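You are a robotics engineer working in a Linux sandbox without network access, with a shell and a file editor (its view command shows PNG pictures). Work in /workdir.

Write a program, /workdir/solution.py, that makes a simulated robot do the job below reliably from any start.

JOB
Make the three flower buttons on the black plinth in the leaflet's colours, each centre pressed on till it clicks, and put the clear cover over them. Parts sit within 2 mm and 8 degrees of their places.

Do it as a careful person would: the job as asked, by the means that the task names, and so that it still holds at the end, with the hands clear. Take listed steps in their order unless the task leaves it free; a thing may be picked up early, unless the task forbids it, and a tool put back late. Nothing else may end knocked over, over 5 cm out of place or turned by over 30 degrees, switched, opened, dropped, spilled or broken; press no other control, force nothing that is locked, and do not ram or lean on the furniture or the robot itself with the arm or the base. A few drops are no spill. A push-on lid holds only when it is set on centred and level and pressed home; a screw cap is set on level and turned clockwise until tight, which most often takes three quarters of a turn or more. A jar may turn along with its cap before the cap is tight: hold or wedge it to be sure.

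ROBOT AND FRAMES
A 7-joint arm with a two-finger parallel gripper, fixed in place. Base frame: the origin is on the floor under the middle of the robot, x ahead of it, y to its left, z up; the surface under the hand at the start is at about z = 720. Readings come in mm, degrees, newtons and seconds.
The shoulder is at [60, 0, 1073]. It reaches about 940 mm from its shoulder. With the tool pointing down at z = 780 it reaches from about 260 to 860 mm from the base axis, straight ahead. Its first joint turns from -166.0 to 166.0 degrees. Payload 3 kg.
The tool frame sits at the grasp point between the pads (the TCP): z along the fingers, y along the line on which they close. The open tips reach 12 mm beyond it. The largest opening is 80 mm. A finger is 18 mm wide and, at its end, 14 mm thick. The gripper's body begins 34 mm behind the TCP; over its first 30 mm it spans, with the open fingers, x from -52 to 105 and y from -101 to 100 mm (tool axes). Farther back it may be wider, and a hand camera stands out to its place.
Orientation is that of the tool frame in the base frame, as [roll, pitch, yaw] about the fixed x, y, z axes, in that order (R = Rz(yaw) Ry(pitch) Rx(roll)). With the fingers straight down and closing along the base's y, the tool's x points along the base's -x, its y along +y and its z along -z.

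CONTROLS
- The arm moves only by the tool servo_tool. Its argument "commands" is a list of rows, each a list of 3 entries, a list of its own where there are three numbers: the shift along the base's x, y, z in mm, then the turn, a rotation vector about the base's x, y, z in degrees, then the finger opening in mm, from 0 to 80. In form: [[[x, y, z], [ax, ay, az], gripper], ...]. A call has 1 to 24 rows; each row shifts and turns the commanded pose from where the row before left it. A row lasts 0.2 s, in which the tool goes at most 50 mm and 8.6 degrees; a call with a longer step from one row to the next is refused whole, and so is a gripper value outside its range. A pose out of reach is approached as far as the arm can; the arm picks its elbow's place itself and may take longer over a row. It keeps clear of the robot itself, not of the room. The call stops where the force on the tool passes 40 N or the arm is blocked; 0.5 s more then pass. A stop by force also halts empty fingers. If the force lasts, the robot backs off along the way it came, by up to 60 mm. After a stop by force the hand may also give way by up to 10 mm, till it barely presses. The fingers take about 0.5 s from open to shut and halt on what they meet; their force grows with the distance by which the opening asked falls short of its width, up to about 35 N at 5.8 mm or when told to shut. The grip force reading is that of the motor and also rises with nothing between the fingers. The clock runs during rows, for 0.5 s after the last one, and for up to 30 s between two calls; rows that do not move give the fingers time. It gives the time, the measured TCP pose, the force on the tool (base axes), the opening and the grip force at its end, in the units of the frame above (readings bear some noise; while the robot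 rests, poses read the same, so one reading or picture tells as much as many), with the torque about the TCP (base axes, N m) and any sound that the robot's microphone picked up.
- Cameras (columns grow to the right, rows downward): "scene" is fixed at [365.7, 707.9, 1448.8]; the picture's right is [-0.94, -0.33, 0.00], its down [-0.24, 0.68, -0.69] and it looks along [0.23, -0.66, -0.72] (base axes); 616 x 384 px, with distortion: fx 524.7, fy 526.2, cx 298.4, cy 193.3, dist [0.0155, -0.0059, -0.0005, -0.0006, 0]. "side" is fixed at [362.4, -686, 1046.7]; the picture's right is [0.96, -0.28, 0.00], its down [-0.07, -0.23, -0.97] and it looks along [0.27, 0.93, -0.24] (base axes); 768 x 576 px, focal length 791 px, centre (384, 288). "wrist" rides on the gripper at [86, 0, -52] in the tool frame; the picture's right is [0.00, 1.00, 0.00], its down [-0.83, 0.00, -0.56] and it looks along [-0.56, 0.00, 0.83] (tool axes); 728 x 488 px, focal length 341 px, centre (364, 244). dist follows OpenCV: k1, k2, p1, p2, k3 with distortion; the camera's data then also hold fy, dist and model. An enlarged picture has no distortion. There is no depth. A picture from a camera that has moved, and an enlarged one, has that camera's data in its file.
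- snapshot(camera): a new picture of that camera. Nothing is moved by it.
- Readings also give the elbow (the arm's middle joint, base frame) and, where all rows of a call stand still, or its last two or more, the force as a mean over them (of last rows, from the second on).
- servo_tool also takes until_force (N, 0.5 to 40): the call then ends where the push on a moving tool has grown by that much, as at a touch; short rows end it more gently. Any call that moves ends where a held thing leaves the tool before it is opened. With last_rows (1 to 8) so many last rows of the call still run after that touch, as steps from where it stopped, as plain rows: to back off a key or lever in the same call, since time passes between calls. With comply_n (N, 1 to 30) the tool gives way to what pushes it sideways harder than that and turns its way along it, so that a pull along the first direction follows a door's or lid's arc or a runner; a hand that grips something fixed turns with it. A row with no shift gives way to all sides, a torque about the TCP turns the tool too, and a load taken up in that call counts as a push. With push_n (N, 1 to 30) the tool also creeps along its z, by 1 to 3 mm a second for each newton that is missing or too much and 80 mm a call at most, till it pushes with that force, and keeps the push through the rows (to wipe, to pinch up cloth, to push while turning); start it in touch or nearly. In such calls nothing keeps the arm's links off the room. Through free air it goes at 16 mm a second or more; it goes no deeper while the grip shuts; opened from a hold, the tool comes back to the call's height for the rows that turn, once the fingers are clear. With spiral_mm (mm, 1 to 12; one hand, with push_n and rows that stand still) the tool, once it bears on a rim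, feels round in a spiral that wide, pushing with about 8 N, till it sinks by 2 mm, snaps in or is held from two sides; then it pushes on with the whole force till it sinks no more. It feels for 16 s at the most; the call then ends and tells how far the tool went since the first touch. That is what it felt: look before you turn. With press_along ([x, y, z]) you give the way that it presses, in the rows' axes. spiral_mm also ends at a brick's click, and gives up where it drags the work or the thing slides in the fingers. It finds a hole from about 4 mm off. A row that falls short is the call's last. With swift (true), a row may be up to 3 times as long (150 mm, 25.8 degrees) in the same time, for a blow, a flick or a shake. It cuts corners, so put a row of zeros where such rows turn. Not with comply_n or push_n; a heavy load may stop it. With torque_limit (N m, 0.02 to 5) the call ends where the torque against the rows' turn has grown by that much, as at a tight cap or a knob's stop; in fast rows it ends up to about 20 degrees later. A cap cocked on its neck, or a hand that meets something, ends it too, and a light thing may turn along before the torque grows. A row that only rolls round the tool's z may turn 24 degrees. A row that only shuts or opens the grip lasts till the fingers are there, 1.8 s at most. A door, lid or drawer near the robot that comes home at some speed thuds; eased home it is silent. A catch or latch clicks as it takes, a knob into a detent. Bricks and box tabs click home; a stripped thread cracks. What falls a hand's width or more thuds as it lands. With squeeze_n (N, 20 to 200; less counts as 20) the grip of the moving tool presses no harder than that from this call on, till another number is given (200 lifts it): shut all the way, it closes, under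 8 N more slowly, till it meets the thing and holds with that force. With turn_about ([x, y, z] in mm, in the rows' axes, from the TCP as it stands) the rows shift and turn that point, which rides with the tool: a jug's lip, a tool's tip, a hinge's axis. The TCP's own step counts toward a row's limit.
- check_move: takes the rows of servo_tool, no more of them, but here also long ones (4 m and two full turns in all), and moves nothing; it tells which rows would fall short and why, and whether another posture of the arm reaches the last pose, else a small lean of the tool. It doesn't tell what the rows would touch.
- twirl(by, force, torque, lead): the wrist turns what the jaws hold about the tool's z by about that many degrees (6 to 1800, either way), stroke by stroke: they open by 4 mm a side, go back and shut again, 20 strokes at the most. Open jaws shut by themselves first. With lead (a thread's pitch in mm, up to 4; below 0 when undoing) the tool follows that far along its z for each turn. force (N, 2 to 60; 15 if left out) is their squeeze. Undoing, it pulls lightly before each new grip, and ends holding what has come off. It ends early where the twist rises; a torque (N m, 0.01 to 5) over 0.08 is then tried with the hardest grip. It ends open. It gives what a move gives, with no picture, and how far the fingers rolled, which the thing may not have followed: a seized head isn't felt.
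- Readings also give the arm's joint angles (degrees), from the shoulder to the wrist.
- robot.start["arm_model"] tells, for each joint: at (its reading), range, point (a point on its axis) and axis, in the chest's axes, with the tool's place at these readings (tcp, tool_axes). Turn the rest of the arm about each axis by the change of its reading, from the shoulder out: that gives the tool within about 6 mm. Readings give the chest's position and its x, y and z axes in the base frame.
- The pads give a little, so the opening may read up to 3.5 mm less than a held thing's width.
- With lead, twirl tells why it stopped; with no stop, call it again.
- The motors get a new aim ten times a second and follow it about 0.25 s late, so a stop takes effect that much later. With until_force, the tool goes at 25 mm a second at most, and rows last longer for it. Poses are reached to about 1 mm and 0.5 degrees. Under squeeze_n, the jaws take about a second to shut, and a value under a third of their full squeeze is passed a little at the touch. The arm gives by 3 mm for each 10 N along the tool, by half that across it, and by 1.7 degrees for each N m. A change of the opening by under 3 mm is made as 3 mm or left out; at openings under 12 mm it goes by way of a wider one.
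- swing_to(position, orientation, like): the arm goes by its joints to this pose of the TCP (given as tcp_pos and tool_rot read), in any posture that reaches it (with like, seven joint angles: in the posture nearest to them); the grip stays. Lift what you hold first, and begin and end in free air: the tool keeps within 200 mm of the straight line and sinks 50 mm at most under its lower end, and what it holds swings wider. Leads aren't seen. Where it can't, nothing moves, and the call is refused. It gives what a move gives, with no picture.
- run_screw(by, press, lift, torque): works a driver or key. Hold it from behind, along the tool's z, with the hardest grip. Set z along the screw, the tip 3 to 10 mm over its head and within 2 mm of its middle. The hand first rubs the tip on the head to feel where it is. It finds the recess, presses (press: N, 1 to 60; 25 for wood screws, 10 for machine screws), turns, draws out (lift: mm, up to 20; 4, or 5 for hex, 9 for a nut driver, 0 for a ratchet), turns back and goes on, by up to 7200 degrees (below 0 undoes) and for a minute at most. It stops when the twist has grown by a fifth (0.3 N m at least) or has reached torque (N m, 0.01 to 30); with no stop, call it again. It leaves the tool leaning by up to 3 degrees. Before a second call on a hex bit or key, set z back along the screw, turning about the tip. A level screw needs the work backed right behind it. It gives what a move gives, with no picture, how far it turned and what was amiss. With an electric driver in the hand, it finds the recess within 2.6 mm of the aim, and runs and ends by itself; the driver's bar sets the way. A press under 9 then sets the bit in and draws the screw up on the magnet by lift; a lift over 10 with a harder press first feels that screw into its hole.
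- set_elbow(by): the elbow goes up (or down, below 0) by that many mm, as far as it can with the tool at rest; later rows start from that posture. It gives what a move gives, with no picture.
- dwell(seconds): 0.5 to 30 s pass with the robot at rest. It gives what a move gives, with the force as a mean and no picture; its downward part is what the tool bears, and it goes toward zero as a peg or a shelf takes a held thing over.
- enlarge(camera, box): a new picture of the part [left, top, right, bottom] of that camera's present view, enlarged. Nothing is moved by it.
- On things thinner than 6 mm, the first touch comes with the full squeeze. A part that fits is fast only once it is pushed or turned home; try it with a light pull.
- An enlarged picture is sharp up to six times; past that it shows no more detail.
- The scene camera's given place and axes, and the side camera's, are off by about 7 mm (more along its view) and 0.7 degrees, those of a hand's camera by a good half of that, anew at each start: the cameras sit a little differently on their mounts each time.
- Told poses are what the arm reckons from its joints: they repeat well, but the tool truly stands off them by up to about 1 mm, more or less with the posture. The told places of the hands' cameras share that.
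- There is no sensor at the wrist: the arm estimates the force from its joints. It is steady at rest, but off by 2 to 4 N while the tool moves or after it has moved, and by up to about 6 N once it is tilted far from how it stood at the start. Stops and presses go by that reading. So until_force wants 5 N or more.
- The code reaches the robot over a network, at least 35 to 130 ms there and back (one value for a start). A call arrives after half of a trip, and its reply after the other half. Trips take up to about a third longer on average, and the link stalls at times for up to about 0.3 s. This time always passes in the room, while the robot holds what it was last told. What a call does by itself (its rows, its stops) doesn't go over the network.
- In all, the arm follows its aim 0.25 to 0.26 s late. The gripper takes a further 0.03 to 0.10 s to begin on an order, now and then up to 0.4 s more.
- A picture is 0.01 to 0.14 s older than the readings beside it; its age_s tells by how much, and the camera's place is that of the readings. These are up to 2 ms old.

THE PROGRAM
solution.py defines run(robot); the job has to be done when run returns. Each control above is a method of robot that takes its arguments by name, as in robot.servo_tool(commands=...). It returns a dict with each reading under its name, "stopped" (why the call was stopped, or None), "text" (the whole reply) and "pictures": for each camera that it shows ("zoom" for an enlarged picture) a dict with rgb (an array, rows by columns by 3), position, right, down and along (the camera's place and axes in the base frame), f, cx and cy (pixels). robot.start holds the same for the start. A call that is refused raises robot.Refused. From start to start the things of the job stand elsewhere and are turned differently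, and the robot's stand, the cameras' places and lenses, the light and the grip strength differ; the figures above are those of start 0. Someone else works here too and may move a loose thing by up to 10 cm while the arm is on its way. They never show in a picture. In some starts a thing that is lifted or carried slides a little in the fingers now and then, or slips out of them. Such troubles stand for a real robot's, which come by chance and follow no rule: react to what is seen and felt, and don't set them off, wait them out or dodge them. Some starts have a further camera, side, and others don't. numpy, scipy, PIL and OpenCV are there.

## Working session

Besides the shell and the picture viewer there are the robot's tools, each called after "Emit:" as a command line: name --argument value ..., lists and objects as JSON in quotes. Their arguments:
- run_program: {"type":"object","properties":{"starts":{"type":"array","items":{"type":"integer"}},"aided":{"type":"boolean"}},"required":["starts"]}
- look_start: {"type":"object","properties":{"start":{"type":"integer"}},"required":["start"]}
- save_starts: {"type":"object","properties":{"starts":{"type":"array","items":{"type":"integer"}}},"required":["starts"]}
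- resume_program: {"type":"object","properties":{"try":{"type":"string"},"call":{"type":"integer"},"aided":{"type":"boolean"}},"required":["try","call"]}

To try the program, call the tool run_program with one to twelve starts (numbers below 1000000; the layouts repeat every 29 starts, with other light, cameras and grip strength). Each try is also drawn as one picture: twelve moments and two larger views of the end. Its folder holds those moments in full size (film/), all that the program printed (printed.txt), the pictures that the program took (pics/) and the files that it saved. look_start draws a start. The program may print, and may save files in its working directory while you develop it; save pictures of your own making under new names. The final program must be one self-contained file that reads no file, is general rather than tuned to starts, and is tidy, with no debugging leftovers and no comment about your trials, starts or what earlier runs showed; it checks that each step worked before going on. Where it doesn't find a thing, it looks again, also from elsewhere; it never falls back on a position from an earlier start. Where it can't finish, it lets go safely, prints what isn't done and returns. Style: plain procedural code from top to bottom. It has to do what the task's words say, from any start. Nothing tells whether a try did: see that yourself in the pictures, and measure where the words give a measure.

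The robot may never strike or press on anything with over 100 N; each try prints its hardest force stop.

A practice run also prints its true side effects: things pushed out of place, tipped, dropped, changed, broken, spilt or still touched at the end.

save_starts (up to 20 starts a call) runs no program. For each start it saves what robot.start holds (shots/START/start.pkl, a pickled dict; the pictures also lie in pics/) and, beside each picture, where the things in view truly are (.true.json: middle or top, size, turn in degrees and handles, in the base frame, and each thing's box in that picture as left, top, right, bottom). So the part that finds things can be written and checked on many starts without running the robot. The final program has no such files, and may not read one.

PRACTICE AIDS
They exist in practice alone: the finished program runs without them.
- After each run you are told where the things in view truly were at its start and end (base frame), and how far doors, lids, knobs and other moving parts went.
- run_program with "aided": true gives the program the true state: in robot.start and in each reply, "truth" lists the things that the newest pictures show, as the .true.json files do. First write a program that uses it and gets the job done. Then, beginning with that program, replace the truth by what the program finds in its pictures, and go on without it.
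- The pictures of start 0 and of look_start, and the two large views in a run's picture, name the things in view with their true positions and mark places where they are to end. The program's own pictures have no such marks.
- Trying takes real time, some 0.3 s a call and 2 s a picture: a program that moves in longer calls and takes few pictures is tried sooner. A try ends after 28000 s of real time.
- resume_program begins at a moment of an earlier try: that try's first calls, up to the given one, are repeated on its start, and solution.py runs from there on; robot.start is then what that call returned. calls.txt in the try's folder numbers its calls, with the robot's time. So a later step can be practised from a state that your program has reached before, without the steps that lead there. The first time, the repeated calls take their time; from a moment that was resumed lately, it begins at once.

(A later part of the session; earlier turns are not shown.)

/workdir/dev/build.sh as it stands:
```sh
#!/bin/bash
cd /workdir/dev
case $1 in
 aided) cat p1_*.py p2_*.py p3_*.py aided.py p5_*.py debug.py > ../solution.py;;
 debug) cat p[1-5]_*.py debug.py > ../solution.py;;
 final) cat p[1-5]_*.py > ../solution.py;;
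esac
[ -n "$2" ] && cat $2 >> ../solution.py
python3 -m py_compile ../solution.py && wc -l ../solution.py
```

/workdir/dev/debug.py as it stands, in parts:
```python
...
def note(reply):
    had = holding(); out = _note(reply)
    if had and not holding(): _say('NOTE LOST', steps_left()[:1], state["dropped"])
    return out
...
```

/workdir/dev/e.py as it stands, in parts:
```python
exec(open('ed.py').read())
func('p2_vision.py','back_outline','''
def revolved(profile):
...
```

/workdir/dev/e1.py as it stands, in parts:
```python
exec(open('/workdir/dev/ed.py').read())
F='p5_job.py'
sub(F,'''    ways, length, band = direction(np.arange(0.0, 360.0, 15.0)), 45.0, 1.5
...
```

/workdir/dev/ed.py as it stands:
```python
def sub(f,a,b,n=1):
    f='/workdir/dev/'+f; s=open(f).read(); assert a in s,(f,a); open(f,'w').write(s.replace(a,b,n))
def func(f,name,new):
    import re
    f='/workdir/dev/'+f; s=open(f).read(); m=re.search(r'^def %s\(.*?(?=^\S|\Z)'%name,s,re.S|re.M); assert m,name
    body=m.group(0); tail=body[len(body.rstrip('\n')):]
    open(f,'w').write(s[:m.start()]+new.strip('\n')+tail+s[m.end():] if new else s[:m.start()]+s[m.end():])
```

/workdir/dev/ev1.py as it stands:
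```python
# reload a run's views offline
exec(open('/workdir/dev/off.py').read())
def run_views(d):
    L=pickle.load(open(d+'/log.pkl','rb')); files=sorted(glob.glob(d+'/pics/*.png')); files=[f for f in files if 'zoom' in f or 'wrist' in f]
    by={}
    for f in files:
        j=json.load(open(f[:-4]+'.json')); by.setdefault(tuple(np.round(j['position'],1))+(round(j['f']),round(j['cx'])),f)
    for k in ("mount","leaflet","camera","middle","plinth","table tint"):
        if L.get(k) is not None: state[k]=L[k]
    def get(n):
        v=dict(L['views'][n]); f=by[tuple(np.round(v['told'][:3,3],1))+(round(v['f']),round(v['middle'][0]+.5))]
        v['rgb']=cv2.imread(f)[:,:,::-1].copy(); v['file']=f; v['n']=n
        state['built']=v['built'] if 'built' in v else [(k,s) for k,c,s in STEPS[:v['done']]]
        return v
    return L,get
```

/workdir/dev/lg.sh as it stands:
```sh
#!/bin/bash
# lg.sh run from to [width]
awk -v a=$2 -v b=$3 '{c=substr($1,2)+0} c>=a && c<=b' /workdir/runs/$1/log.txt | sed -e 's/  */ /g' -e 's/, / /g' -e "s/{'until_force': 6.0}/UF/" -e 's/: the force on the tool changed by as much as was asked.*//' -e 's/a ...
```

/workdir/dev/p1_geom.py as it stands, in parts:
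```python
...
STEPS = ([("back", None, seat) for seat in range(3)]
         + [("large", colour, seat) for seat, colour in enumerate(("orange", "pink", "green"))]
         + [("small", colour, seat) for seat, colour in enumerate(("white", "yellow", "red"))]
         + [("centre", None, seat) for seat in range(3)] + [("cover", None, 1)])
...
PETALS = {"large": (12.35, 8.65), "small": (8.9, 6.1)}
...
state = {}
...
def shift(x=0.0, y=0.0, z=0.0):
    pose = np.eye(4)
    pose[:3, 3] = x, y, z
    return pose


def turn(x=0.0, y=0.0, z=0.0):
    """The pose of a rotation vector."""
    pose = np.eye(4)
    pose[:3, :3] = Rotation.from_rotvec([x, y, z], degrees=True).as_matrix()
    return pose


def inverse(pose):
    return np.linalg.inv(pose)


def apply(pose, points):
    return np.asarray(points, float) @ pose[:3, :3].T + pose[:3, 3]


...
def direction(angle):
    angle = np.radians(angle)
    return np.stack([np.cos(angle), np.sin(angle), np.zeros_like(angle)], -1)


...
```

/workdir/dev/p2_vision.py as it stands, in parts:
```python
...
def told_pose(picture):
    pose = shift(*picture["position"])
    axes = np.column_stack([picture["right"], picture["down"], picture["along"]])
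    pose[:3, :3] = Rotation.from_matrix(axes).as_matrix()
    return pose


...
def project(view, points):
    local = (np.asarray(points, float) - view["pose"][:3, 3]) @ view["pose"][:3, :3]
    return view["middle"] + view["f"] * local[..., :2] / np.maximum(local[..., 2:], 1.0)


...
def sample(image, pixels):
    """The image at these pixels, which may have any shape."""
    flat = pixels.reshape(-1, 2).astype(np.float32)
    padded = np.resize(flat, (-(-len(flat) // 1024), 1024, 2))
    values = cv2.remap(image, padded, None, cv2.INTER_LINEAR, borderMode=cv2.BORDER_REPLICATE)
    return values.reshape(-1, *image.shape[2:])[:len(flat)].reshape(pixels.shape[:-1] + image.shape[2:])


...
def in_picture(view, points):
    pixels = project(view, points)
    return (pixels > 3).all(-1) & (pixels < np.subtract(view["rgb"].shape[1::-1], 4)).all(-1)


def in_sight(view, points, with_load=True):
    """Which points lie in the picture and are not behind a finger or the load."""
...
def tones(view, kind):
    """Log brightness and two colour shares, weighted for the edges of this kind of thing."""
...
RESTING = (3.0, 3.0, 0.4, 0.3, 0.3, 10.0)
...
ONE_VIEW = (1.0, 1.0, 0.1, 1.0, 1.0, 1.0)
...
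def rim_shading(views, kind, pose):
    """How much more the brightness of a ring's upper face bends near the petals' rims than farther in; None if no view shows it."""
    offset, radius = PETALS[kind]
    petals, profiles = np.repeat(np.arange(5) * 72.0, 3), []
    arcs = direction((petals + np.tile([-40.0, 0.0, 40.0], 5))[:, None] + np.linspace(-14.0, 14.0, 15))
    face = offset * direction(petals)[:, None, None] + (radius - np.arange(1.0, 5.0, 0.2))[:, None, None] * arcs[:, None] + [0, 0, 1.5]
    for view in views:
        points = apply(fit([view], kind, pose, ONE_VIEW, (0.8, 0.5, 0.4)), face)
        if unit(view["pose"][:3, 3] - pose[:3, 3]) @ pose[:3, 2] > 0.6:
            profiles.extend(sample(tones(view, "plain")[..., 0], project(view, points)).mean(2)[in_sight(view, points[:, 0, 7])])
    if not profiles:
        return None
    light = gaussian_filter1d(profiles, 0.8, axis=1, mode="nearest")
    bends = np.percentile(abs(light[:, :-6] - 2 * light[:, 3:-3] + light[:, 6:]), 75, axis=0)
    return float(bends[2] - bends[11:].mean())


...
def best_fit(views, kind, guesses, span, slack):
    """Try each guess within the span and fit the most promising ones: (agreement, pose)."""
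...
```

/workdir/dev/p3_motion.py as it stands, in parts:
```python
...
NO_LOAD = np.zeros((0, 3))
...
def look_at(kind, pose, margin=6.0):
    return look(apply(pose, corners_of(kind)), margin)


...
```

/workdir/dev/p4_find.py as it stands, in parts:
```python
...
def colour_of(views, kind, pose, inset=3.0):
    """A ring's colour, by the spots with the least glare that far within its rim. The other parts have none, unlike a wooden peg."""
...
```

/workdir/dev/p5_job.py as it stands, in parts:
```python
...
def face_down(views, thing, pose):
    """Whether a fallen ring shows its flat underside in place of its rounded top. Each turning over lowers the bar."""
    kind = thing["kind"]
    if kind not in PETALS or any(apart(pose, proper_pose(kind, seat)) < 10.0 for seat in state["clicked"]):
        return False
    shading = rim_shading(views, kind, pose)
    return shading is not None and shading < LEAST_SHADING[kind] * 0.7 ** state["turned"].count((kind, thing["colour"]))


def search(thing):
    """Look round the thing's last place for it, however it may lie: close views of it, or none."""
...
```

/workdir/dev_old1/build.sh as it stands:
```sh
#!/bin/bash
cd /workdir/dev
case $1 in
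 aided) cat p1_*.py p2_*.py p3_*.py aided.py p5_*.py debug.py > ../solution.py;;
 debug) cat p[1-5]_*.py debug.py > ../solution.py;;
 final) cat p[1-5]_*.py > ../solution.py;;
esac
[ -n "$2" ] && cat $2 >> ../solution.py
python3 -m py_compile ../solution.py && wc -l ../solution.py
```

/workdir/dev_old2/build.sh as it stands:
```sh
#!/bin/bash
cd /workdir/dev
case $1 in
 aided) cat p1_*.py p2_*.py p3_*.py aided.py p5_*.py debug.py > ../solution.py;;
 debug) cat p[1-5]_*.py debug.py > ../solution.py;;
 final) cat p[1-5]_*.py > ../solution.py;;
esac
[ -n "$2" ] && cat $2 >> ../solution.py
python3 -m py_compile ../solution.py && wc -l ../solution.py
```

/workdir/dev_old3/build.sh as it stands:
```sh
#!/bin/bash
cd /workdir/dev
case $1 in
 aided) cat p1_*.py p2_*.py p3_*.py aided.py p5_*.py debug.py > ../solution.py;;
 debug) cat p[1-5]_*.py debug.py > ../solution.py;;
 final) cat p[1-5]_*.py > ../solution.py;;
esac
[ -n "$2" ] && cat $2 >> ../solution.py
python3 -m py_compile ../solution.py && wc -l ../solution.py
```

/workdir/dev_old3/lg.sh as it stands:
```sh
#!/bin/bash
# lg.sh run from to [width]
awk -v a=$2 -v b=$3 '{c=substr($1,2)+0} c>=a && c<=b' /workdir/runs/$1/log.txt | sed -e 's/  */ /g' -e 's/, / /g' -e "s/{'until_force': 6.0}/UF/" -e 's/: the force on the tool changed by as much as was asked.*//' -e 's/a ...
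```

View /workdir/dev/t.png

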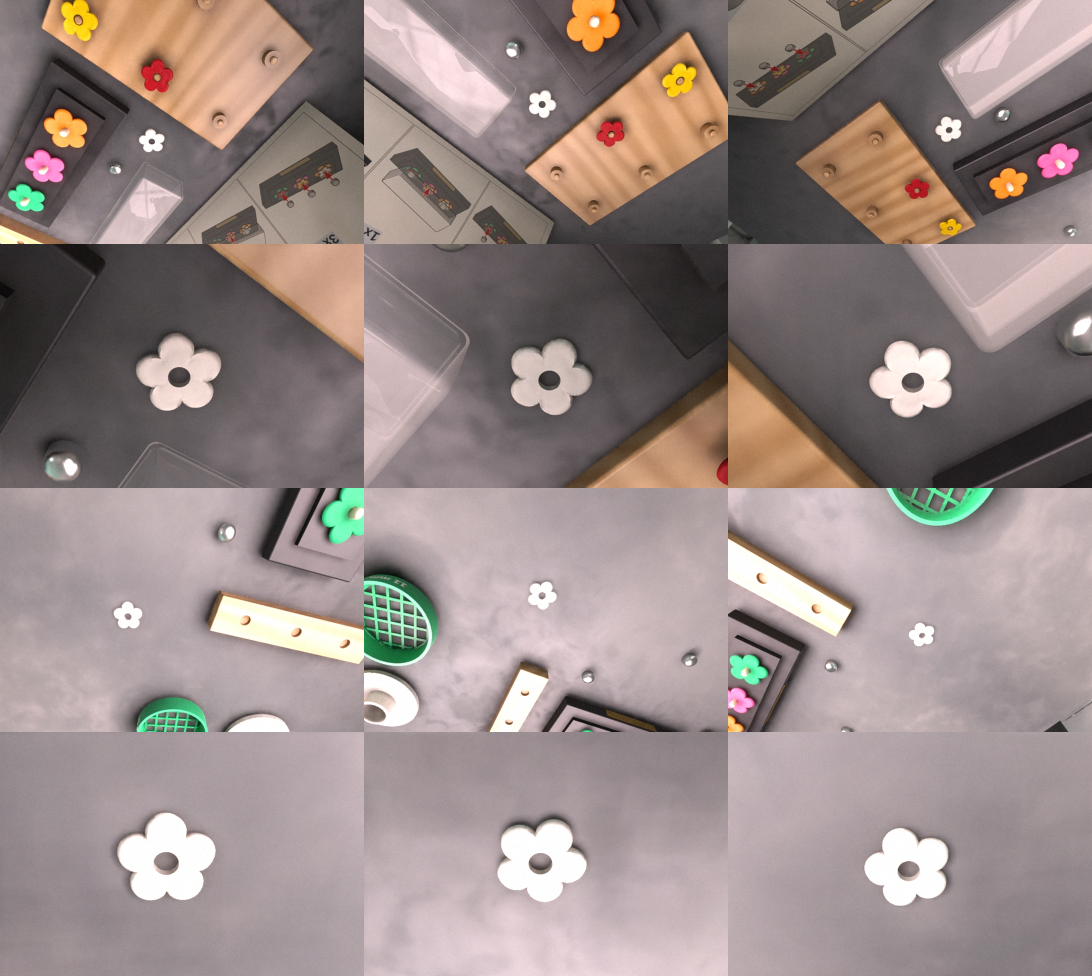

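```bash
cd /workdir && sed -n '316,319p' runs/049_start91/calls.txt | cut -c1-200; cat > solution.py <<'E'
import numpy as np, cv2
def run(robot):
    p = robot.snapshot(camera="wrist")["pictures"]["wrist"]["rgb"]
    g = p.min(2) > 250
    n, lab, st, c = cv2.connectedComponentsWithStats(g.astype(np.uint8))
    k = 1 + np.argmin(np.hypot(c[1:, 0] - 364, c[1:, 1] - 244) + 1000 * (st[1:, 4] < 200))
    x, y = c[k]; print(x, y, st[k], np.median(p.reshape(-1, 3), 0))
    ims = [p]
    for h in (100, 40, 20, 10, 5):
        z = robot.enlarge(camera="wrist", box=[int(x - 1.5 * h), int(y - h), int(x + 1.5 * h), int(y + h)])["pictures"]["zoom"]["rgb"]
        print(h, z.shape, np.percentile(z[..., 1], [5, 25, 50, 75, 95])); ims.append(cv2.resize(z, (728, 488)))
    cv2.imwrite("expo.png", cv2.resize(np.vstack([np.hstack(ims[:3]), np.hstack(ims[3:])]), None, fx=0.5, fy=0.5)[:, :, ::-1])
E
```

```text
316 601.8 s servo_tool
317 605.0 s servo_tool
318 606.5 s servo_tool
319 607.9 s servo_tool
```

Emit:
resume_program --try "049_start91" --call 318 --aided true

```text
start 91: the program ran to its end; ended at 607 s after 6 calls; force stops 0; side effects: none; picture: runs/050_start91/film.png
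truly, at the start (base frame, mm): sample plinth middle [695.0, 10.0, 733.0], turned -90.0 degrees; button back middle [823.0, -170.0, 730.0], turned 102.0 degrees; large orange petal ring middle [733.0, 225.0, 742.0], turned -88.0 degrees; small white petal ring middle [811.0, 158.0, 742.0], turned -57.0 degrees; button back middle [587.0, 125.0, 730.0], turned 115.0 degrees; large pink petal ring middle [808.0, 228.0, 742.0], turned -71.0 degrees; small yellow petal ring middle [661.0, 153.0, 742.0], turned -40.0 degrees; button back middle [713.0, -188.0, 730.0], turned -48.0 degrees; large green petal ring middle [659.0, 222.0, 742.0], turned -54.0 degrees; small red petal ring middle [736.0, 156.0, 742.0], turned -23.0 degrees; clear cover middle [820.0, 10.0, 737.0], turned -92.0 degrees; button centre middle [549.0, 19.0, 725.0], turned 176.0 degrees; button centre middle [617.0, -79.0, 725.0], turned -157.0 degrees; button centre middle [760.0, 38.0, 725.0], turned 160.0 degrees
truly, at the end (base frame, mm): sample plinth middle [695.0, 10.0, 733.0], turned -90.0 degrees; button back middle [695.0, -45.0, 751.0], turned 102.0 degrees; large orange petal ring middle [697.0, 64.0, 751.0], turned -18.0 degrees; small white petal ring middle [548.0, -174.0, 721.0], turned -40.0 degrees; button back middle [695.0, 65.0, 751.0], turned 108.0 degrees; large pink petal ring middle [694.0, 10.0, 751.0], turned -162.0 degrees; small yellow petal ring middle [663.0, 153.0, 742.0], turned -39.0 degrees; button back middle [695.0, 10.0, 751.0], turned 28.0 degrees; large green petal ring middle [694.0, -45.0, 751.0], turned -163.0 degrees; small red petal ring middle [738.0, 157.0, 742.0], turned -22.0 degrees; clear cover middle [819.0, -19.0, 737.0], turned -85.0 degrees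; button centre middle [549.0, 19.0, 725.0], turned 176.0 degrees; button centre middle [617.0, -79.0, 725.0], turned -157.0 degrees; button centre middle [760.0, 38.0, 725.0], turned 160.0 degrees; parts rail middle [715.0, -145.0, 729.0], turned 0.0 degrees; green sieve middle [630.0, -307.0, 734.0], turned -81.0 degrees
308.0234657039711 227.06407942238266 [ 245  220  125   16 1108] [146. 134. 135.]
100 (488, 728, 3) [ 70. 109. 135. 189. 241.]
40 (488, 728, 3) [ 35.  79.  99. 154. 238.]
20 (488, 728, 3) [ 31.  65. 135. 193. 235.]
10 (488, 728, 3) [ 51.  85. 140. 214. 246.]
5 (488, 728, 3) [ 51.  84. 138. 210. 241.]
```

```bash
cd /workdir && awk '$2>645 && $2<660' runs/049_start91/calls.txt | cut -c1-100
```

```text
331 645.7 s servo_tool
332 645.8 s enlarge
333 649.9 s servo_tool
334 650.0 s enlarge
335 654.1 s servo_tool
336 654.2 s enlarge
```

Emit:
resume_program --try "049_start91" --call 336 --aided true

```text
start 91: the program ran to its end; ended at 653 s after 6 calls; force stops 0; side effects: none; picture: runs/051_start91/film.png
truly, at the start (base frame, mm): sample plinth middle [695.0, 10.0, 733.0], turned -90.0 degrees; button back middle [823.0, -170.0, 730.0], turned 102.0 degrees; large orange petal ring middle [733.0, 225.0, 742.0], turned -88.0 degrees; small white petal ring middle [811.0, 158.0, 742.0], turned -57.0 degrees; button back middle [587.0, 125.0, 730.0], turned 115.0 degrees; large pink petal ring middle [808.0, 228.0, 742.0], turned -71.0 degrees; small yellow petal ring middle [661.0, 153.0, 742.0], turned -40.0 degrees; button back middle [713.0, -188.0, 730.0], turned -48.0 degrees; large green petal ring middle [659.0, 222.0, 742.0], turned -54.0 degrees; small red petal ring middle [736.0, 156.0, 742.0],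 turned -23.0 degrees; clear cover middle [820.0, 10.0, 737.0], turned -92.0 degrees; button centre middle [549.0, 19.0, 725.0], turned 176.0 degrees; button centre middle [617.0, -79.0, 725.0], turned -157.0 degrees; button centre middle [760.0, 38.0, 725.0], turned 160.0 degrees
truly, at the end (base frame, mm): sample plinth middle [695.0, 10.0, 733.0], turned -90.0 degrees; button back middle [695.0, -45.0, 751.0], turned 102.0 degrees; large orange petal ring middle [697.0, 64.0, 751.0], turned -18.0 degrees; small white petal ring middle [548.0, -174.0, 721.0], turned -40.0 degrees; button back middle [695.0, 65.0, 751.0], turned 108.0 degrees; large pink petal ring middle [694.0, 10.0, 751.0], turned -162.0 degrees; small yellow petal ring middle [663.0, 153.0, 742.0], turned -39.0 degrees; button back middle [695.0, 10.0, 751.0], turned 28.0 degrees; large green petal ring middle [694.0, -45.0, 751.0], turned -163.0 degrees; small red petal ring middle [738.0, 157.0, 742.0], turned -22.0 degrees; clear cover middle [819.0, -19.0, 737.0], turned -85.0 degrees; button centre middle [549.0, 19.0, 725.0], turned 176.0 degrees; button centre middle [617.0, -79.0, 725.0], turned -157.0 degrees; button centre middle [760.0, 38.0, 725.0], turned 160.0 degrees; green sieve middle [630.0, -307.0, 734.0], turned -81.0 degrees; parts rail middle [715.0, -145.0, 729.0], turned 0.0 degrees
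367.31969949916527 201.0287979966611 [ 334  170   65   62 2396] [161. 149. 150.]
100 (488, 728, 3) [107. 120. 131. 143. 157.]
40 (488, 728, 3) [ 73.  85.  90. 187. 227.]
20 (488, 728, 3) [ 68. 210. 220. 225. 231.]
10 (488, 728, 3) [ 52. 190. 196. 201. 205.]
5 (488, 728, 3) [ 54. 196. 202. 207. 211.]
```

View /workdir/runs/051_start91/expo.png

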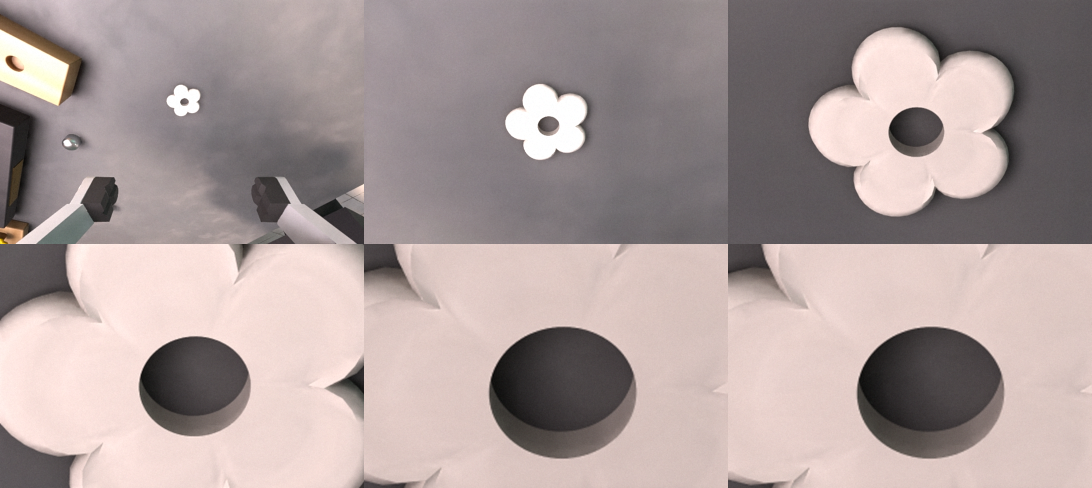

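```bash
cd /workdir/dev && ./build.sh debug >/dev/null; cat off.py | head -12 | cut -c1-200; cat > q16.py <<'E'
exec(open('/workdir/dev/ev1.py').read())
import re,sys
runs=sys.argv[1:] or [os.path.dirname(f) for f in sorted(glob.glob('/workdir/runs/*/log.txt')) if 'shading' in open(f).read()]
for d in runs:
    try: L,get=run_views(d)
    except Exception as e: continue
    ns=sorted(L['views'])
    for line in open(d+'/log.txt'):
        m=re.match(r'\[(\d+) .*SEARCH\+ (small|large) \[([^\]]*)\] yaw (\S+) tilt (\S+) TRUE .*?, (-?[\d.]+), (\d+)\)',line)
        if not m: continue
        call,kind=int(m[1]),m[2]; P=np.array(m[3].split(),float); tt=int(m[7])
        if 12<tt<168: continue
        try: vs=[get(n) for n in [n for n in ns if n<=call][-3:]]
        except KeyError: continue
        s,p=best_fit(vs,kind,[shift(*P)@turn(z=y) for y in range(0,72,4)],2.0,RESTING)
        o,r=PETALS[kind]; pts=apply(p,o*direction(np.arange(5)*72.0)+[0,0,1.5])
        print(os.path.basename(d),call,kind,colour_of(vs,kind,p,1.3),'UP' if tt<90 else 'DN','all %.3f'%rim_shading(vs,kind,p),' | '.join('%.3f %s'%(rim_shading([v],kind,p) or 0,','.join('%d'%c for c in np.median(sample(v['rgb'].astype(np.float32),project(v,pts)),0))) for v in vs))
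E
python3 q16.py 2>&1 | sort -k3,3 -k4,4 -k5,5 | cut -c1-130 | sed 's/_start/_/' | awk '{k=$1$4$5; c[k]++; if(c[k]<=2) print}'
```

```text
# offline helpers: load the program's functions and saved pictures
import sys, json, glob, os, pickle, time, cv2, numpy as np
for _f in sorted(glob.glob('/workdir/dev/p[0-9]_*.py')): exec(compile(open(_f).read(),_f,'exec'))
np.set_printoptions(precision=2,suppress=True,linewidth=170)
NOM=np.eye(4); NOM[:3,:3]=Rotation.from_matrix(np.array([[0,1,0],[-.827,0,-.562],[-.562,0,.827]]).T).as_matrix(); NOM[:3,3]=[86.5,0,-52.5]
state.update(mount=np.eye(4),built=[],load=NO_LOAD,turns={})
def loadv(f,opening=80):
    d=json.load(open(f[:-4]+'.json')); d['rgb']=cv2.imread(f)[:,:,::-1].copy()
    state['tool']=told_pose(d)@inverse(NOM); state['opening']=opening
    v=hand_view(d); v['file']=f; return v
def draw(view,kind,pose,im=None,col=(0,255,0)):
    im=view['rgb'].copy() if im is None else im
                                                                                         ~~~~~~~~~~^~~~~~~~~~~~~~~~~~~~~~~
TypeError: must be real number, not NoneType
  File "/workdir/dev/q16.py", line 17, in <module>
Traceback (most recent call last):
032_47 195 small white UP all 0.022 0.032 255,252,251 | 0.030 247,241,241 | 0.007 253,247,246
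032_47 219 small white UP all 0.030 0.039 246,241,241 | 0.029 254,254,255 | 0.014 252,247,246
    print(os.path.basename(d),call,kind,colour_of(vs,kind,p,1.3),'UP' if tt<90 else 'DN','all %.3f'%rim_shading(vs,kind,p),' | '.j
```

```bash
cd /workdir/dev && sed -i "s/'all %.3f'%rim_shading(vs,kind,p)/'all %.3f'%(rim_shading(vs,kind,p) or 0)/" q16.py && python3 q16.py 2>&1 > q16.out; wc -l q16.out; sort -k3,3 -k4,4 -k5,5 q16.out | cut -c1-130 | sed 's/_start/_/' | awk '{k=$1$4$5; c[k]++; if(c[k]<=2) print}'
```

```text
89 q16.out
033_54 266 large green DN all 0.014 0.011 44,204,159 | 0.012 48,212,168 | 0.013 49,239,181
033_54 293 large green DN all 0.011 0.007 44,209,164 | 0.014 50,221,176 | 0.012 41,202,155
033_54 352 large green UP all 0.047 0.049 46,214,166 | 0.045 50,235,181 | 0.043 46,224,173
034_51 481 large green UP all 0.022 0.022 66,203,146 | 0.014 60,190,136 | 0.042 57,209,147
036_69 342 large green UP all 0.042 0.039 59,185,124 | 0.036 108,156,104 | 0.047 93,198,136
036_69 363 large green UP all 0.035 0.033 55,175,116 | 0.029 114,174,116 | 0.037 91,215,153
049_89 177 large green UP all 0.044 0.037 69,218,143 | 0.047 66,194,126 | 0.052 66,239,156
033_44 132 large orange UP all 0.041 0.036 248,146,50 | 0.038 254,155,47 | 0.049 254,175,70
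034_56 100 large orange UP all 0.044 0.048 254,197,110 | 0.029 252,168,83 | 0.039 232,177,103
034_57 161 large orange UP all 0.048 0.045 240,149,57 | 0.038 254,158,55 | 0.060 253,186,87
035_44 139 large orange UP all 0.042 0.041 254,151,52 | 0.035 254,157,47 | 0.045 254,170,67
035_56 104 large orange UP all 0.048 0.049 254,198,110 | 0.042 249,168,84 | 0.047 239,183,109
036_58 361 large orange UP all 0.019 0.016 173,135,64 | 0.017 238,173,90 | 0.026 225,156,58
036_58 384 large orange UP all 0.025 0.024 164,114,50 | 0.023 201,121,67 | 0.026 228,156,66
038_71 363 large orange UP all 0.021 0.021 173,119,46 | 0.015 163,102,48 | 0.027 242,150,68
038_71 385 large orange UP all 0.024 0.027 179,141,109 | 0.021 135,103,85 | 0.023 241,161,115
044_74 495 large orange UP all 0.021 0.017 214,129,53 | 0.018 215,129,57 | 0.021 213,129,53
044_74 515 large orange UP all 0.022 0.019 226,135,39 | 0.022 223,133,55 | 0.021 227,133,44
033_53 154 large pink UP all 0.041 0.043 238,85,157 | 0.038 236,83,157 | 0.039 242,83,159
034_53 160 large pink UP all 0.046 0.050 236,83,156 | 0.039 220,75,145 | 0.055 234,80,154
034_57 302 small red DN all 0.001 0.001 203,54,72 | 0.006 188,37,54 | -0.003 229,43,64
034_57 323 small red DN all -0.001 -0.001 198,50,67 | -0.002 184,37,53 | 0.001 209,39,59
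035_57 284 small red DN all -0.001 -0.001 197,52,69 | -0.002 204,42,60 | 0.001 217,39,59
035_57 316 small red DN all -0.002 -0.002 178,43,59 | -0.003 175,39,54 | -0.003 169,32,46
033_47 290 small red UP all 0.026 0.026 210,54,67 | 0.022 207,43,56 | 0.026 216,38,55
034_53 365 small red UP all 0.040 0.040 189,40,53 | 0.038 186,34,49 | 0.040 195,39,53
034_53 384 small red UP all 0.032 0.022 181,38,51 | 0.035 175,33,44 | 0.035 196,40,54
035_44 310 small red UP all 0.033 0.043 181,45,60 | 0.039 172,35,50 | 0.023 211,37,57
035_57 346 small red UP all 0.026 0.031 149,34,46 | 0.020 175,34,49 | 0.018 182,36,51
036_64 222 small red UP all 0.024 0.028 234,46,57 | 0.033 254,68,80 | 0.020 254,58,69
036_64 244 small red UP all 0.033 0.027 239,49,60 | 0.047 254,68,78 | 0.034 254,56,67
036_67 402 small red UP all 0.022 0.020 252,51,68 | 0.042 242,60,76 | 0.016 240,46,64
036_69 249 small red UP all 0.018 0.011 255,65,81 | 0.034 255,81,94 | 0.019 254,72,86
036_69 270 small red UP all 0.024 0.014 254,58,72 | 0.038 255,78,92 | 0.019 255,81,95
032_47 316 small white DN all 0.000 0.000 254,252,252 | 0.000 247,241,241 | 0.000 234,229,228
032_47 348 small white DN all 0.000 0.000 237,232,231 | 0.000 254,255,254 | 0.000 249,243,242
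049_91 352 small white DN all -0.001 -0.001 254,254,254 | -0.001 254,254,254 | -0.000 254,253,255
049_91 488 small white DN all -0.000 -0.000 254,254,254 | -0.001 254,254,249 | 0.000 254,254,254
032_47 195 small white UP all 0.022 0.032 255,252,251 | 0.030 247,241,241 | 0.007 253,247,246
032_47 219 small white UP all 0.030 0.039 246,241,241 | 0.029 254,254,255 | 0.014 252,247,246
033_44 219 small white UP all 0.042 0.042 241,242,253 | 0.041 207,207,221 | 0.025 254,254,253
033_47 225 small white UP all 0.024 0.031 249,244,244 | 0.030 227,221,220 | 0.015 248,242,242
033_54 396 small white UP all 0.039 0.045 132,159,173 | 0.030 124,148,160 | 0.038 133,155,169
034_55 228 small white UP all 0.023 0.008 254,255,254 | 0.023 220,229,233 | 0.022 255,255,255
034_55 244 small white UP all 0.014 0.008 254,254,254 | 0.011 253,253,254 | 0.026 252,252,255
035_44 230 small white UP all 0.041 0.049 228,229,241 | 0.040 216,218,231 | 0.023 254,254,254
037_60 159 small white UP all 0.015 0.008 254,254,254 | 0.025 254,253,249 | 0.016 235,230,224
044_74 304 small white UP all 0.025 0.019 201,211,221 | 0.025 214,225,236 | 0.028 210,220,232
044_74 323 small white UP all 0.030 0.025 213,222,233 | 0.026 217,226,238 | 0.035 219,229,241
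049_91 185 small white UP all 0.025 0.021 212,191,186 | 0.025 196,177,172 | 0.033 254,236,228
049_91 207 small white UP all 0.050 0.053 214,194,186 | 0.021 193,177,170 | 0.047 231,207,201
033_53 240 small yellow UP all 0.049 0.065 211,180,21 | 0.075 218,186,20 | 0.005 215,187,21
033_53 259 small yellow UP all 0.035 0.040 202,177,21 | 0.056 211,184,21 | 0.013 211,182,21
034_51 529 small yellow UP all 0.048 0.049 246,208,57 | 0.030 254,220,48 | 0.049 255,238,89
034_53 298 small yellow UP all 0.023 0.024 253,223,33 | 0.028 254,236,42 | 0.020 254,222,26
```

```bash
cd /workdir/dev && python3 - <<'E'
exec(open('ed.py').read())
sub('p2_vision.py','''            profiles.extend(sample(tones(view, "plain")[..., 0], project(view, points)).mean(2)[in_sight(view, points[:, 0, 7])])
''','''            pixels = project(view, points)
            burnt_out = np.median(sample(np.float32(view["rgb"].min(2)), pixels), axis=(1, 2)) > 251.0
            profiles.extend(sample(tones(view, "plain")[..., 0], pixels).mean(2)[in_sight(view, points[:, 0, 7]) & ~burnt_out])
''')
sub('p5_job.py','''    shading = rim_shading(views, kind, pose)
''','''    # A picture is exposed for what it shows, so a white ring may burn out unless it fills the picture.
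    shading = rim_shading(views + look_at(kind, pose, 0.0), kind, pose)
''')
E
cat > x2.py <<'E'
def run(robot):
    import pickle
    r = robot.dwell(seconds=0.5); w = robot.snapshot(camera="wrist")["pictures"]["wrist"]
    state.update({"robot": robot, "clicked": set(), "grip": 80.0, "load": NO_LOAD, "mount": np.eye(4), "built": [], "turns": {}})
    note(r); state["camera"] = inverse(state["tool"]) @ told_pose(w)
    state["lens"] = {"f": w["f"], "middle": np.array([w["cx"], w["cy"]]), "size": w["rgb"].shape[1::-1]}
    for t in r.get("truth") or robot.start["truth"]:
        if "ring" in t["name"] and np.hypot(*(np.array(t["middle"]) - state["tool"][:3, 3])[:2]) < 45 and t["middle"][2] < 730:
            kind = t["name"].split()[0]; p = shift(*t["middle"])
            v = look_at(kind, p, 3.0)
            s, p = best_fit(v, kind, [p @ turn(z=y) for y in range(0, 72, 4)], 4.0, ONE_VIEW)
            v = look_at(kind, p, 0.0)
            print(t["name"], round(s, 2), rim_shading(v, kind, p), np.percentile(v[0]["rgb"].min(2), 90))
E
./build.sh final x2.py; cd ..; grep -n "SEARCH+" runs/033_start54/log.txt | cut -c1-120 | head -3; grep -n "SEARCH+" runs/036_start58/log.txt | cut -c1-120 | head -3; python3 - <<'E'
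import re
for d,c in (('033_start54',266),('049_start91',352),('036_start58',361)):
    t=float(re.search(r'\[%d (\d+)s'%c,open(f'/workdir/runs/{d}/log.txt').read())[1])
    print(d,[l.strip() for l in open(f'/workdir/runs/{d}/calls.txt') if l[0].isdigit() and abs(float(l.split()[1])-t)<1.5])
E
```

```text
1872 ../solution.py
64:[66 144s] NOTE SEARCH+ back [653.05 146.6  757.77] yaw -0.1 tilt 0.0 TRUE [([654.0, 148.0, 757.0], 157.0, 0)]
135:[125 247s] NOTE SEARCH+ back [ 701.81 -105.02  730.47] yaw -42.5 tilt 130.8 TRUE [([703.0, -105.0, 728.0], -36.0, 13
159:[150 300s] NOTE SEARCH+ back [ 703.02 -105.42  730.77] yaw -6.7 tilt 130.9 TRUE [([704.0, -105.0, 728.0], -19.0, 131
42:[42 103s] NOTE SEARCH+ back [489.62 161.48 750.89] yaw -3.0 tilt 0.1 TRUE [([489.0, 162.0, 751.0], 116.0, 0)]
410:[361 532s] NOTE SEARCH+ large [488.66 162.02 751.93] yaw 17.2 tilt 0.0 TRUE [([489.0, 161.0, 751.0], -54.0, 0)]
436:[384 597s] NOTE SEARCH+ large [488.37 162.37 751.72] yaw 0.1 tilt 0.0 TRUE [([488.0, 161.0, 751.0], -72.0, 0)]
033_start54 ['281 511.9 s servo_tool', '282 511.9 s enlarge']
049_start91 ['373 731.1 s servo_tool', '374 731.2 s enlarge']
036_start58 ['364 532.3 s servo_tool', '365 532.4 s enlarge']
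```

Emit:
resume_program --try "033_start54" --call 282 --aided true

```text
start 54: the program crashed; ended at 514 s after 2 calls; force stops 0; side effects: none; picture: runs/052_start54/film.png
truly, at the start (base frame, mm): sample plinth middle [677.0, 105.0, 733.0], turned -87.0 degrees; button back middle [525.0, -19.0, 730.0], turned 145.0 degrees; large orange petal ring middle [680.0, 377.0, 742.0], turned -61.0 degrees; small white petal ring middle [780.0, 353.0, 742.0], turned -30.0 degrees; button back middle [722.0, -119.0, 730.0], turned -10.0 degrees; large pink petal ring middle [746.0, 414.0, 742.0], turned -44.0 degrees; small yellow petal ring middle [650.0, 280.0, 742.0], turned -13.0 degrees; button back middle [605.0, -94.0, 730.0], turned -115.0 degrees; large green petal ring middle [616.0, 340.0, 742.0], turned -27.0 degrees; small red petal ring middle [715.0, 317.0, 742.0], turned 4.0 degrees; clear cover middle [790.0, 99.0, 737.0], turned -82.0 degrees; button centre middle [801.0, -182.0, 725.0], turned -34.0 degrees; button centre middle [587.0, 53.0, 725.0], turned 87.0 degrees; button centre middle [676.0, -119.0, 725.0], turned 13.0 degrees; peg board middle [697.0, 348.0, 733.0], turned -61.0 degrees
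truly, at the end (base frame, mm): sample plinth middle [677.0, 105.0, 733.0], turned -87.0 degrees; button back middle [674.0, 160.0, 751.0], turned 156.0 degrees; large orange petal ring middle [675.0, 160.0, 751.0], turned -15.0 degrees; small white petal ring middle [780.0, 353.0, 742.0], turned -30.0 degrees; button back middle [680.0, 50.0, 751.0], turned 85.0 degrees; large pink petal ring middle [679.0, 105.0, 751.0], turned -15.0 degrees; small yellow petal ring middle [650.0, 280.0, 742.0], turned -13.0 degrees; button back middle [677.0, 105.0, 751.0], turned -42.0 degrees; large green petal ring middle [616.0, 340.0, 742.0], turned -27.0 degrees; small red petal ring middle [715.0, 317.0, 742.0], turned 4.0 degrees; clear cover middle [790.0, 99.0, 737.0], turned -82.0 degrees; button centre middle [801.0, -182.0, 725.0], turned -34.0 degrees; button centre middle [587.0, 53.0, 725.0], turned 87.0 degrees; button centre middle [676.0, -119.0, 725.0], turned 13.0 degrees; parts rail middle [665.0, -45.0, 729.0], turned 0.0 degrees; green sieve middle [580.0, -207.0, 734.0], turned -81.0 degrees
Traceback (most recent call last):
  File "solution.py", line 1867, in run
    if "ring" in t["name"] and np.hypot(*(np.array(t["middle"]) - state["tool"][:3, 3])[:2]) < 45 and t["middle"][2] < 730:
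                                                   ~^^^^^^^^^^
KeyError: 'middle'
```

Emit:
resume_program --try "049_start91" --call 374 --aided true

```text
start 91: the program crashed; ended at 731 s after 2 calls; force stops 0; side effects: none; picture: runs/053_start91/film.png
truly, at the start (base frame, mm): sample plinth middle [695.0, 10.0, 733.0], turned -90.0 degrees; button back middle [823.0, -170.0, 730.0], turned 102.0 degrees; large orange petal ring middle [733.0, 225.0, 742.0], turned -88.0 degrees; small white petal ring middle [811.0, 158.0, 742.0], turned -57.0 degrees; button back middle [587.0, 125.0, 730.0], turned 115.0 degrees; large pink petal ring middle [808.0, 228.0, 742.0], turned -71.0 degrees; small yellow petal ring middle [661.0, 153.0, 742.0], turned -40.0 degrees; button back middle [713.0, -188.0, 730.0], turned -48.0 degrees; large green petal ring middle [659.0, 222.0, 742.0], turned -54.0 degrees; small red petal ring middle [736.0, 156.0, 742.0], turned -23.0 degrees; clear cover middle [820.0, 10.0, 737.0], turned -92.0 degrees; button centre middle [549.0, 19.0, 725.0], turned 176.0 degrees; button centre middle [617.0, -79.0, 725.0], turned -157.0 degrees; button centre middle [760.0, 38.0, 725.0], turned 160.0 degrees
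truly, at the end (base frame, mm): sample plinth middle [695.0, 10.0, 733.0], turned -90.0 degrees; button back middle [695.0, -45.0, 751.0], turned 102.0 degrees; large orange petal ring middle [697.0, 64.0, 751.0], turned -18.0 degrees; small white petal ring middle [559.0, -163.0, 721.0], turned -32.0 degrees; large pink petal ring middle [694.0, 10.0, 751.0], turned -162.0 degrees; small yellow petal ring middle [663.0, 153.0, 742.0], turned -39.0 degrees; large green petal ring middle [694.0, -45.0, 751.0], turned -163.0 degrees; small red petal ring middle [738.0, 157.0, 742.0], turned -22.0 degrees; clear cover middle [819.0, -19.0, 737.0], turned -85.0 degrees; button centre middle [549.0, 19.0, 725.0], turned 176.0 degrees; button centre middle [617.0, -79.0, 725.0], turned -157.0 degrees; button centre middle [760.0, 38.0, 725.0], turned 160.0 degrees; parts rail middle [715.0, -145.0, 729.0], turned 0.0 degrees; green sieve middle [630.0, -307.0, 734.0], turned -81.0 degrees; sieve lid middle [750.0, -307.0, 737.0], turned -90.0 degrees; orange sieve middle [630.0, -427.0, 734.0], turned -96.0 degrees
Traceback (most recent call last):
  File "solution.py", line 1867, in run
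    if "ring" in t["name"] and np.hypot(*(np.array(t["middle"]) - state["tool"][:3, 3])[:2]) < 45 and t["middle"][2] < 730:
                                                   ~^^^^^^^^^^
KeyError: 'middle'
```

Emit:
resume_program --try "049_start91" --call 336 --aided true

```text
start 91: the program crashed; ended at 654 s after 2 calls; force stops 0; side effects: none; picture: runs/054_start91/film.png
truly, at the start (base frame, mm): sample plinth middle [695.0, 10.0, 733.0], turned -90.0 degrees; button back middle [823.0, -170.0, 730.0], turned 102.0 degrees; large orange petal ring middle [733.0, 225.0, 742.0], turned -88.0 degrees; small white petal ring middle [811.0, 158.0, 742.0], turned -57.0 degrees; button back middle [587.0, 125.0, 730.0], turned 115.0 degrees; large pink petal ring middle [808.0, 228.0, 742.0], turned -71.0 degrees; small yellow petal ring middle [661.0, 153.0, 742.0], turned -40.0 degrees; button back middle [713.0, -188.0, 730.0], turned -48.0 degrees; large green petal ring middle [659.0, 222.0, 742.0], turned -54.0 degrees; small red petal ring middle [736.0, 156.0, 742.0], turned -23.0 degrees; clear cover middle [820.0, 10.0, 737.0], turned -92.0 degrees; button centre middle [549.0, 19.0, 725.0], turned 176.0 degrees; button centre middle [617.0, -79.0, 725.0], turned -157.0 degrees; button centre middle [760.0, 38.0, 725.0], turned 160.0 degrees
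truly, at the end (base frame, mm): sample plinth middle [695.0, 10.0, 733.0], turned -90.0 degrees; button back middle [695.0, -45.0, 751.0], turned 102.0 degrees; large orange petal ring middle [697.0, 64.0, 751.0], turned -18.0 degrees; small white petal ring middle [548.0, -174.0, 721.0], turned -40.0 degrees; large pink petal ring middle [694.0, 10.0, 751.0], turned -162.0 degrees; small yellow petal ring middle [663.0, 153.0, 742.0], turned -39.0 degrees; large green petal ring middle [694.0, -45.0, 751.0], turned -163.0 degrees; small red petal ring middle [738.0, 157.0, 742.0], turned -22.0 degrees; clear cover middle [819.0, -19.0, 737.0], turned -85.0 degrees; button centre middle [549.0, 19.0, 725.0], turned 176.0 degrees; button centre middle [617.0, -79.0, 725.0], turned -157.0 degrees; button centre middle [760.0, 38.0, 725.0], turned 160.0 degrees; green sieve middle [630.0, -307.0, 734.0], turned -81.0 degrees; parts rail middle [715.0, -145.0, 729.0], turned 0.0 degrees; sieve lid middle [750.0, -307.0, 737.0], turned -90.0 degrees; orange sieve middle [630.0, -427.0, 734.0], turned -96.0 degrees
Traceback (most recent call last):
  File "solution.py", line 1867, in run
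    if "ring" in t["name"] and np.hypot(*(np.array(t["middle"]) - state["tool"][:3, 3])[:2]) < 45 and t["middle"][2] < 730:
                                                   ~^^^^^^^^^^
KeyError: 'middle'
```

```bash
cd /workdir/dev && grep -o '"[a-z_]*":' ../shots/29/pics/*wrist*.true.json 2>/dev/null | sort -u | tr '\n' ' '; grep -n "truths" debug.py | tail -1 | cut -c1-400; cat xc.py | cut -c1-220
```

```text
"box": "centre": "foot_top_z": "name": "size": "things": "tilt": "time_s": "yaw": 99:        pickle.dump({"views": _log.get("views"), "truths": _log.get("truths"), "fits": _log.get("fits"), "end": _log.get("end"), **{k: state.get(k) for k in ("mount", "leaflet", "camera", "middle", "plinth", "table tint")}}, open("log.pkl", "wb"))
SEED, DROPS = 2, 5

# ======== development only: resume with finished flowers, and drop the cover near the plinth several times
_begin, _calibrate, _see_held = begin, calibrate, see_held
_drops = {"left": DROPS, "rng": np.random.default_rng(SEED)}
def calibrate():
    state["built"] = [(k, s) for k, c, s in STEPS[:-1]]; state["clicked"] = {0, 1, 2}
    return _calibrate()
def begin(robot):
    robot.start = dict(robot.start)
    robot.start["pictures"] = {c: robot.snapshot(camera=c)["pictures"][c] for c in ("wrist", "scene")}
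    robot.servo_tool(commands=[[[0, 0, 40], [0, 0, 0], 80]] * 4)
    robot.start.update({k: v for k, v in robot.servo_tool(commands=[[[0, 0, 0], [0, 0, 0], 80]] * 3).items() if k != "pictures"})
    robot.start["pictures"]["wrist"] = robot.snapshot(camera="wrist")["pictures"]["wrist"]
    _begin(robot)
def see_held(kind, held):
    if kind == "cover" and _drops["left"]:
        _drops["left"] -= 1; r = _drops["rng"]; s = r.uniform(0.1, 1.0)
        d = [s * r.uniform(-40, 40), s * r.uniform(-55, 55), 0]; yaw = s * r.uniform(-35, 35)
        cover = state["tool"] @ held
        move(shift(*state["plinth"][:3, :3] @ d) @ shift(z=max(TABLE + 62 + 34 - cover[2, 3], 0)) @ cover @ turn(z=yaw) @ inverse(held))
        _say('NOTE HOOK', np.round(d), round(yaw))
        state["robot"].servo_tool(commands=[[[0, 0, 0], [0, 0, 0], 72]] * 4)
        servo([STILL] * 5)
        state["robot"].snapshot(camera="scene")
        return None
    return _see_held(kind, held)
```

```bash
cd /workdir/dev && cat > xr.py <<'E'

# ======== development only: resume with some steps done
_begin, _calibrate = begin, calibrate
def calibrate():
    state["built"] = [(k, s) for k, c, s in STEPS[:6]]
    return _calibrate()
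def begin(robot):
    robot.start = dict(robot.start)
    robot.start["pictures"] = {c: robot.snapshot(camera=c)["pictures"][c] for c in ("wrist", "scene")}
    robot.servo_tool(commands=[[[0, 0, 40], [0, 0, 0], 80]] * 4)
    robot.start.update({k: v for k, v in robot.servo_tool(commands=[[[0, 0, 0], [0, 0, 0], 80]] * 3).items() if k != "pictures"})
    robot.start["pictures"]["wrist"] = robot.snapshot(camera="wrist")["pictures"]["wrist"]
    _begin(robot)
E
./build.sh debug xr.py
```

```text
1971 ../solution.py
```

Emit:
resume_program --try "049_start91" --call 374 --aided true

```text
start 91: the program ran to its end; ended at 1267 s after 342 calls; force stops 0; side effects: none; picture: runs/055_start91/film.png
truly, at the start (base frame, mm): sample plinth middle [695.0, 10.0, 733.0], turned -90.0 degrees; button back middle [823.0, -170.0, 730.0], turned 102.0 degrees; large orange petal ring middle [733.0, 225.0, 742.0], turned -88.0 degrees; small white petal ring middle [811.0, 158.0, 742.0], turned -57.0 degrees; button back middle [587.0, 125.0, 730.0], turned 115.0 degrees; large pink petal ring middle [808.0, 228.0, 742.0], turned -71.0 degrees; small yellow petal ring middle [661.0, 153.0, 742.0], turned -40.0 degrees; button back middle [713.0, -188.0, 730.0], turned -48.0 degrees; large green petal ring middle [659.0, 222.0, 742.0], turned -54.0 degrees; small red petal ring middle [736.0, 156.0, 742.0], turned -23.0 degrees; clear cover middle [820.0, 10.0, 737.0], turned -92.0 degrees; button centre middle [549.0, 19.0, 725.0], turned 176.0 degrees; button centre middle [617.0, -79.0, 725.0], turned -157.0 degrees; button centre middle [760.0, 38.0, 725.0], turned 160.0 degrees
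truly, at the end (base frame, mm): sample plinth middle [695.0, 10.0, 733.0], turned -90.0 degrees; button back middle [695.0, -45.0, 751.0], turned 102.0 degrees; large orange petal ring middle [697.0, 64.0, 751.0], turned -16.0 degrees; small white petal ring middle [696.0, 65.0, 754.0], turned 91.0 degrees; large pink petal ring middle [694.0, 9.0, 751.0], turned -160.0 degrees; small yellow petal ring middle [696.0, 10.0, 754.0], turned 18.0 degrees; large green petal ring middle [694.0, -45.0, 751.0], turned -163.0 degrees; small red petal ring middle [696.0, -45.0, 754.0], turned 18.0 degrees; clear cover middle [695.0, 9.0, 757.0], turned 90.0 degrees; button centre middle [695.0, 10.0, 761.0], turned 169.0 degrees; button centre middle [695.0, -45.0, 761.0], turned -160.0 degrees; button centre middle [695.0, 65.0, 761.0], turned 162.0 degrees; parts rail middle [715.0, -145.0, 729.0], turned 0.0 degrees; green sieve middle [630.0, -307.0, 734.0], turned -81.0 degrees; peg board middle [735.0, 193.0, 733.0], turned -87.0 degrees; sieve lid middle [750.0, -307.0, 737.0], turned -90.0 degrees
```

```bash
cd /workdir/dev && ./lg.sh 055_start91 0 999 200 | grep -E "shading|SEARCH|TURN|PLACE|SURVEY|END" | cut -c1-140; python3 sm.py 055 | cut -c1-200
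```

```text
[18 752s] SURVEY plinth [695.09 9.55 748.25] yaw -90.1 tilt 0.0 False [('sw' 548 -162) ('sy' 661 153) ('sr' 737 157) ('c' 759 37) ('c' 616 -
[40 810s] SURVEY plinth [696.85 8.69 747. ] yaw -90.1 tilt 0.0 True [('sw' 545 -167) ('sy' 661 153) ('sr' 736 156) ('c' 759 36) ('c' 549 19)
[56 872s] shading -0.0005167325725778937
[56 872s] NOTE SEARCH+ small [ 559.31 -162.85 720.61] yaw 40.4 tilt 179.9 TRUE [([559.0 -163.0 721.0] -32.0 180)]
[74 907s] NOTE TURN small [ 583.65 -178.41 770.46] yaw -115.1 tilt 75.1
[90 958s] shading 0.015189330093562603
[90 958s] NOTE SEARCH+ small [ 560.23 -169.71 720.71] yaw 45.5 tilt 0.1 TRUE [([560.0 -169.0 721.0] -27.0 0)]
[126 1016s] PLACE small white 0 True
[176 1076s] PLACE small yellow 1 True
[200 1106s] PLACE small red 2 True
[229 1139s] PLACE centre None 0 True
[256 1170s] PLACE centre None 1 True
[281 1199s] PLACE centre None 2 True
[321 1252s] PLACE cover None 1 True
[336 1266s] END done 13 cpu 111
055_start91 L4 done 13 cpu 111 t1266 snaps3 OK11 y2 | 26:INSP-small 40:surv 42:INSP-small 56:S+ 74:TURN 90:S+ 112:ins-small 148:ins-small 159:ins-small 297:draw 301:pick-cover
```

```bash
cd /workdir/dev && ./build.sh debug
```

```text
1958 ../solution.py
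```

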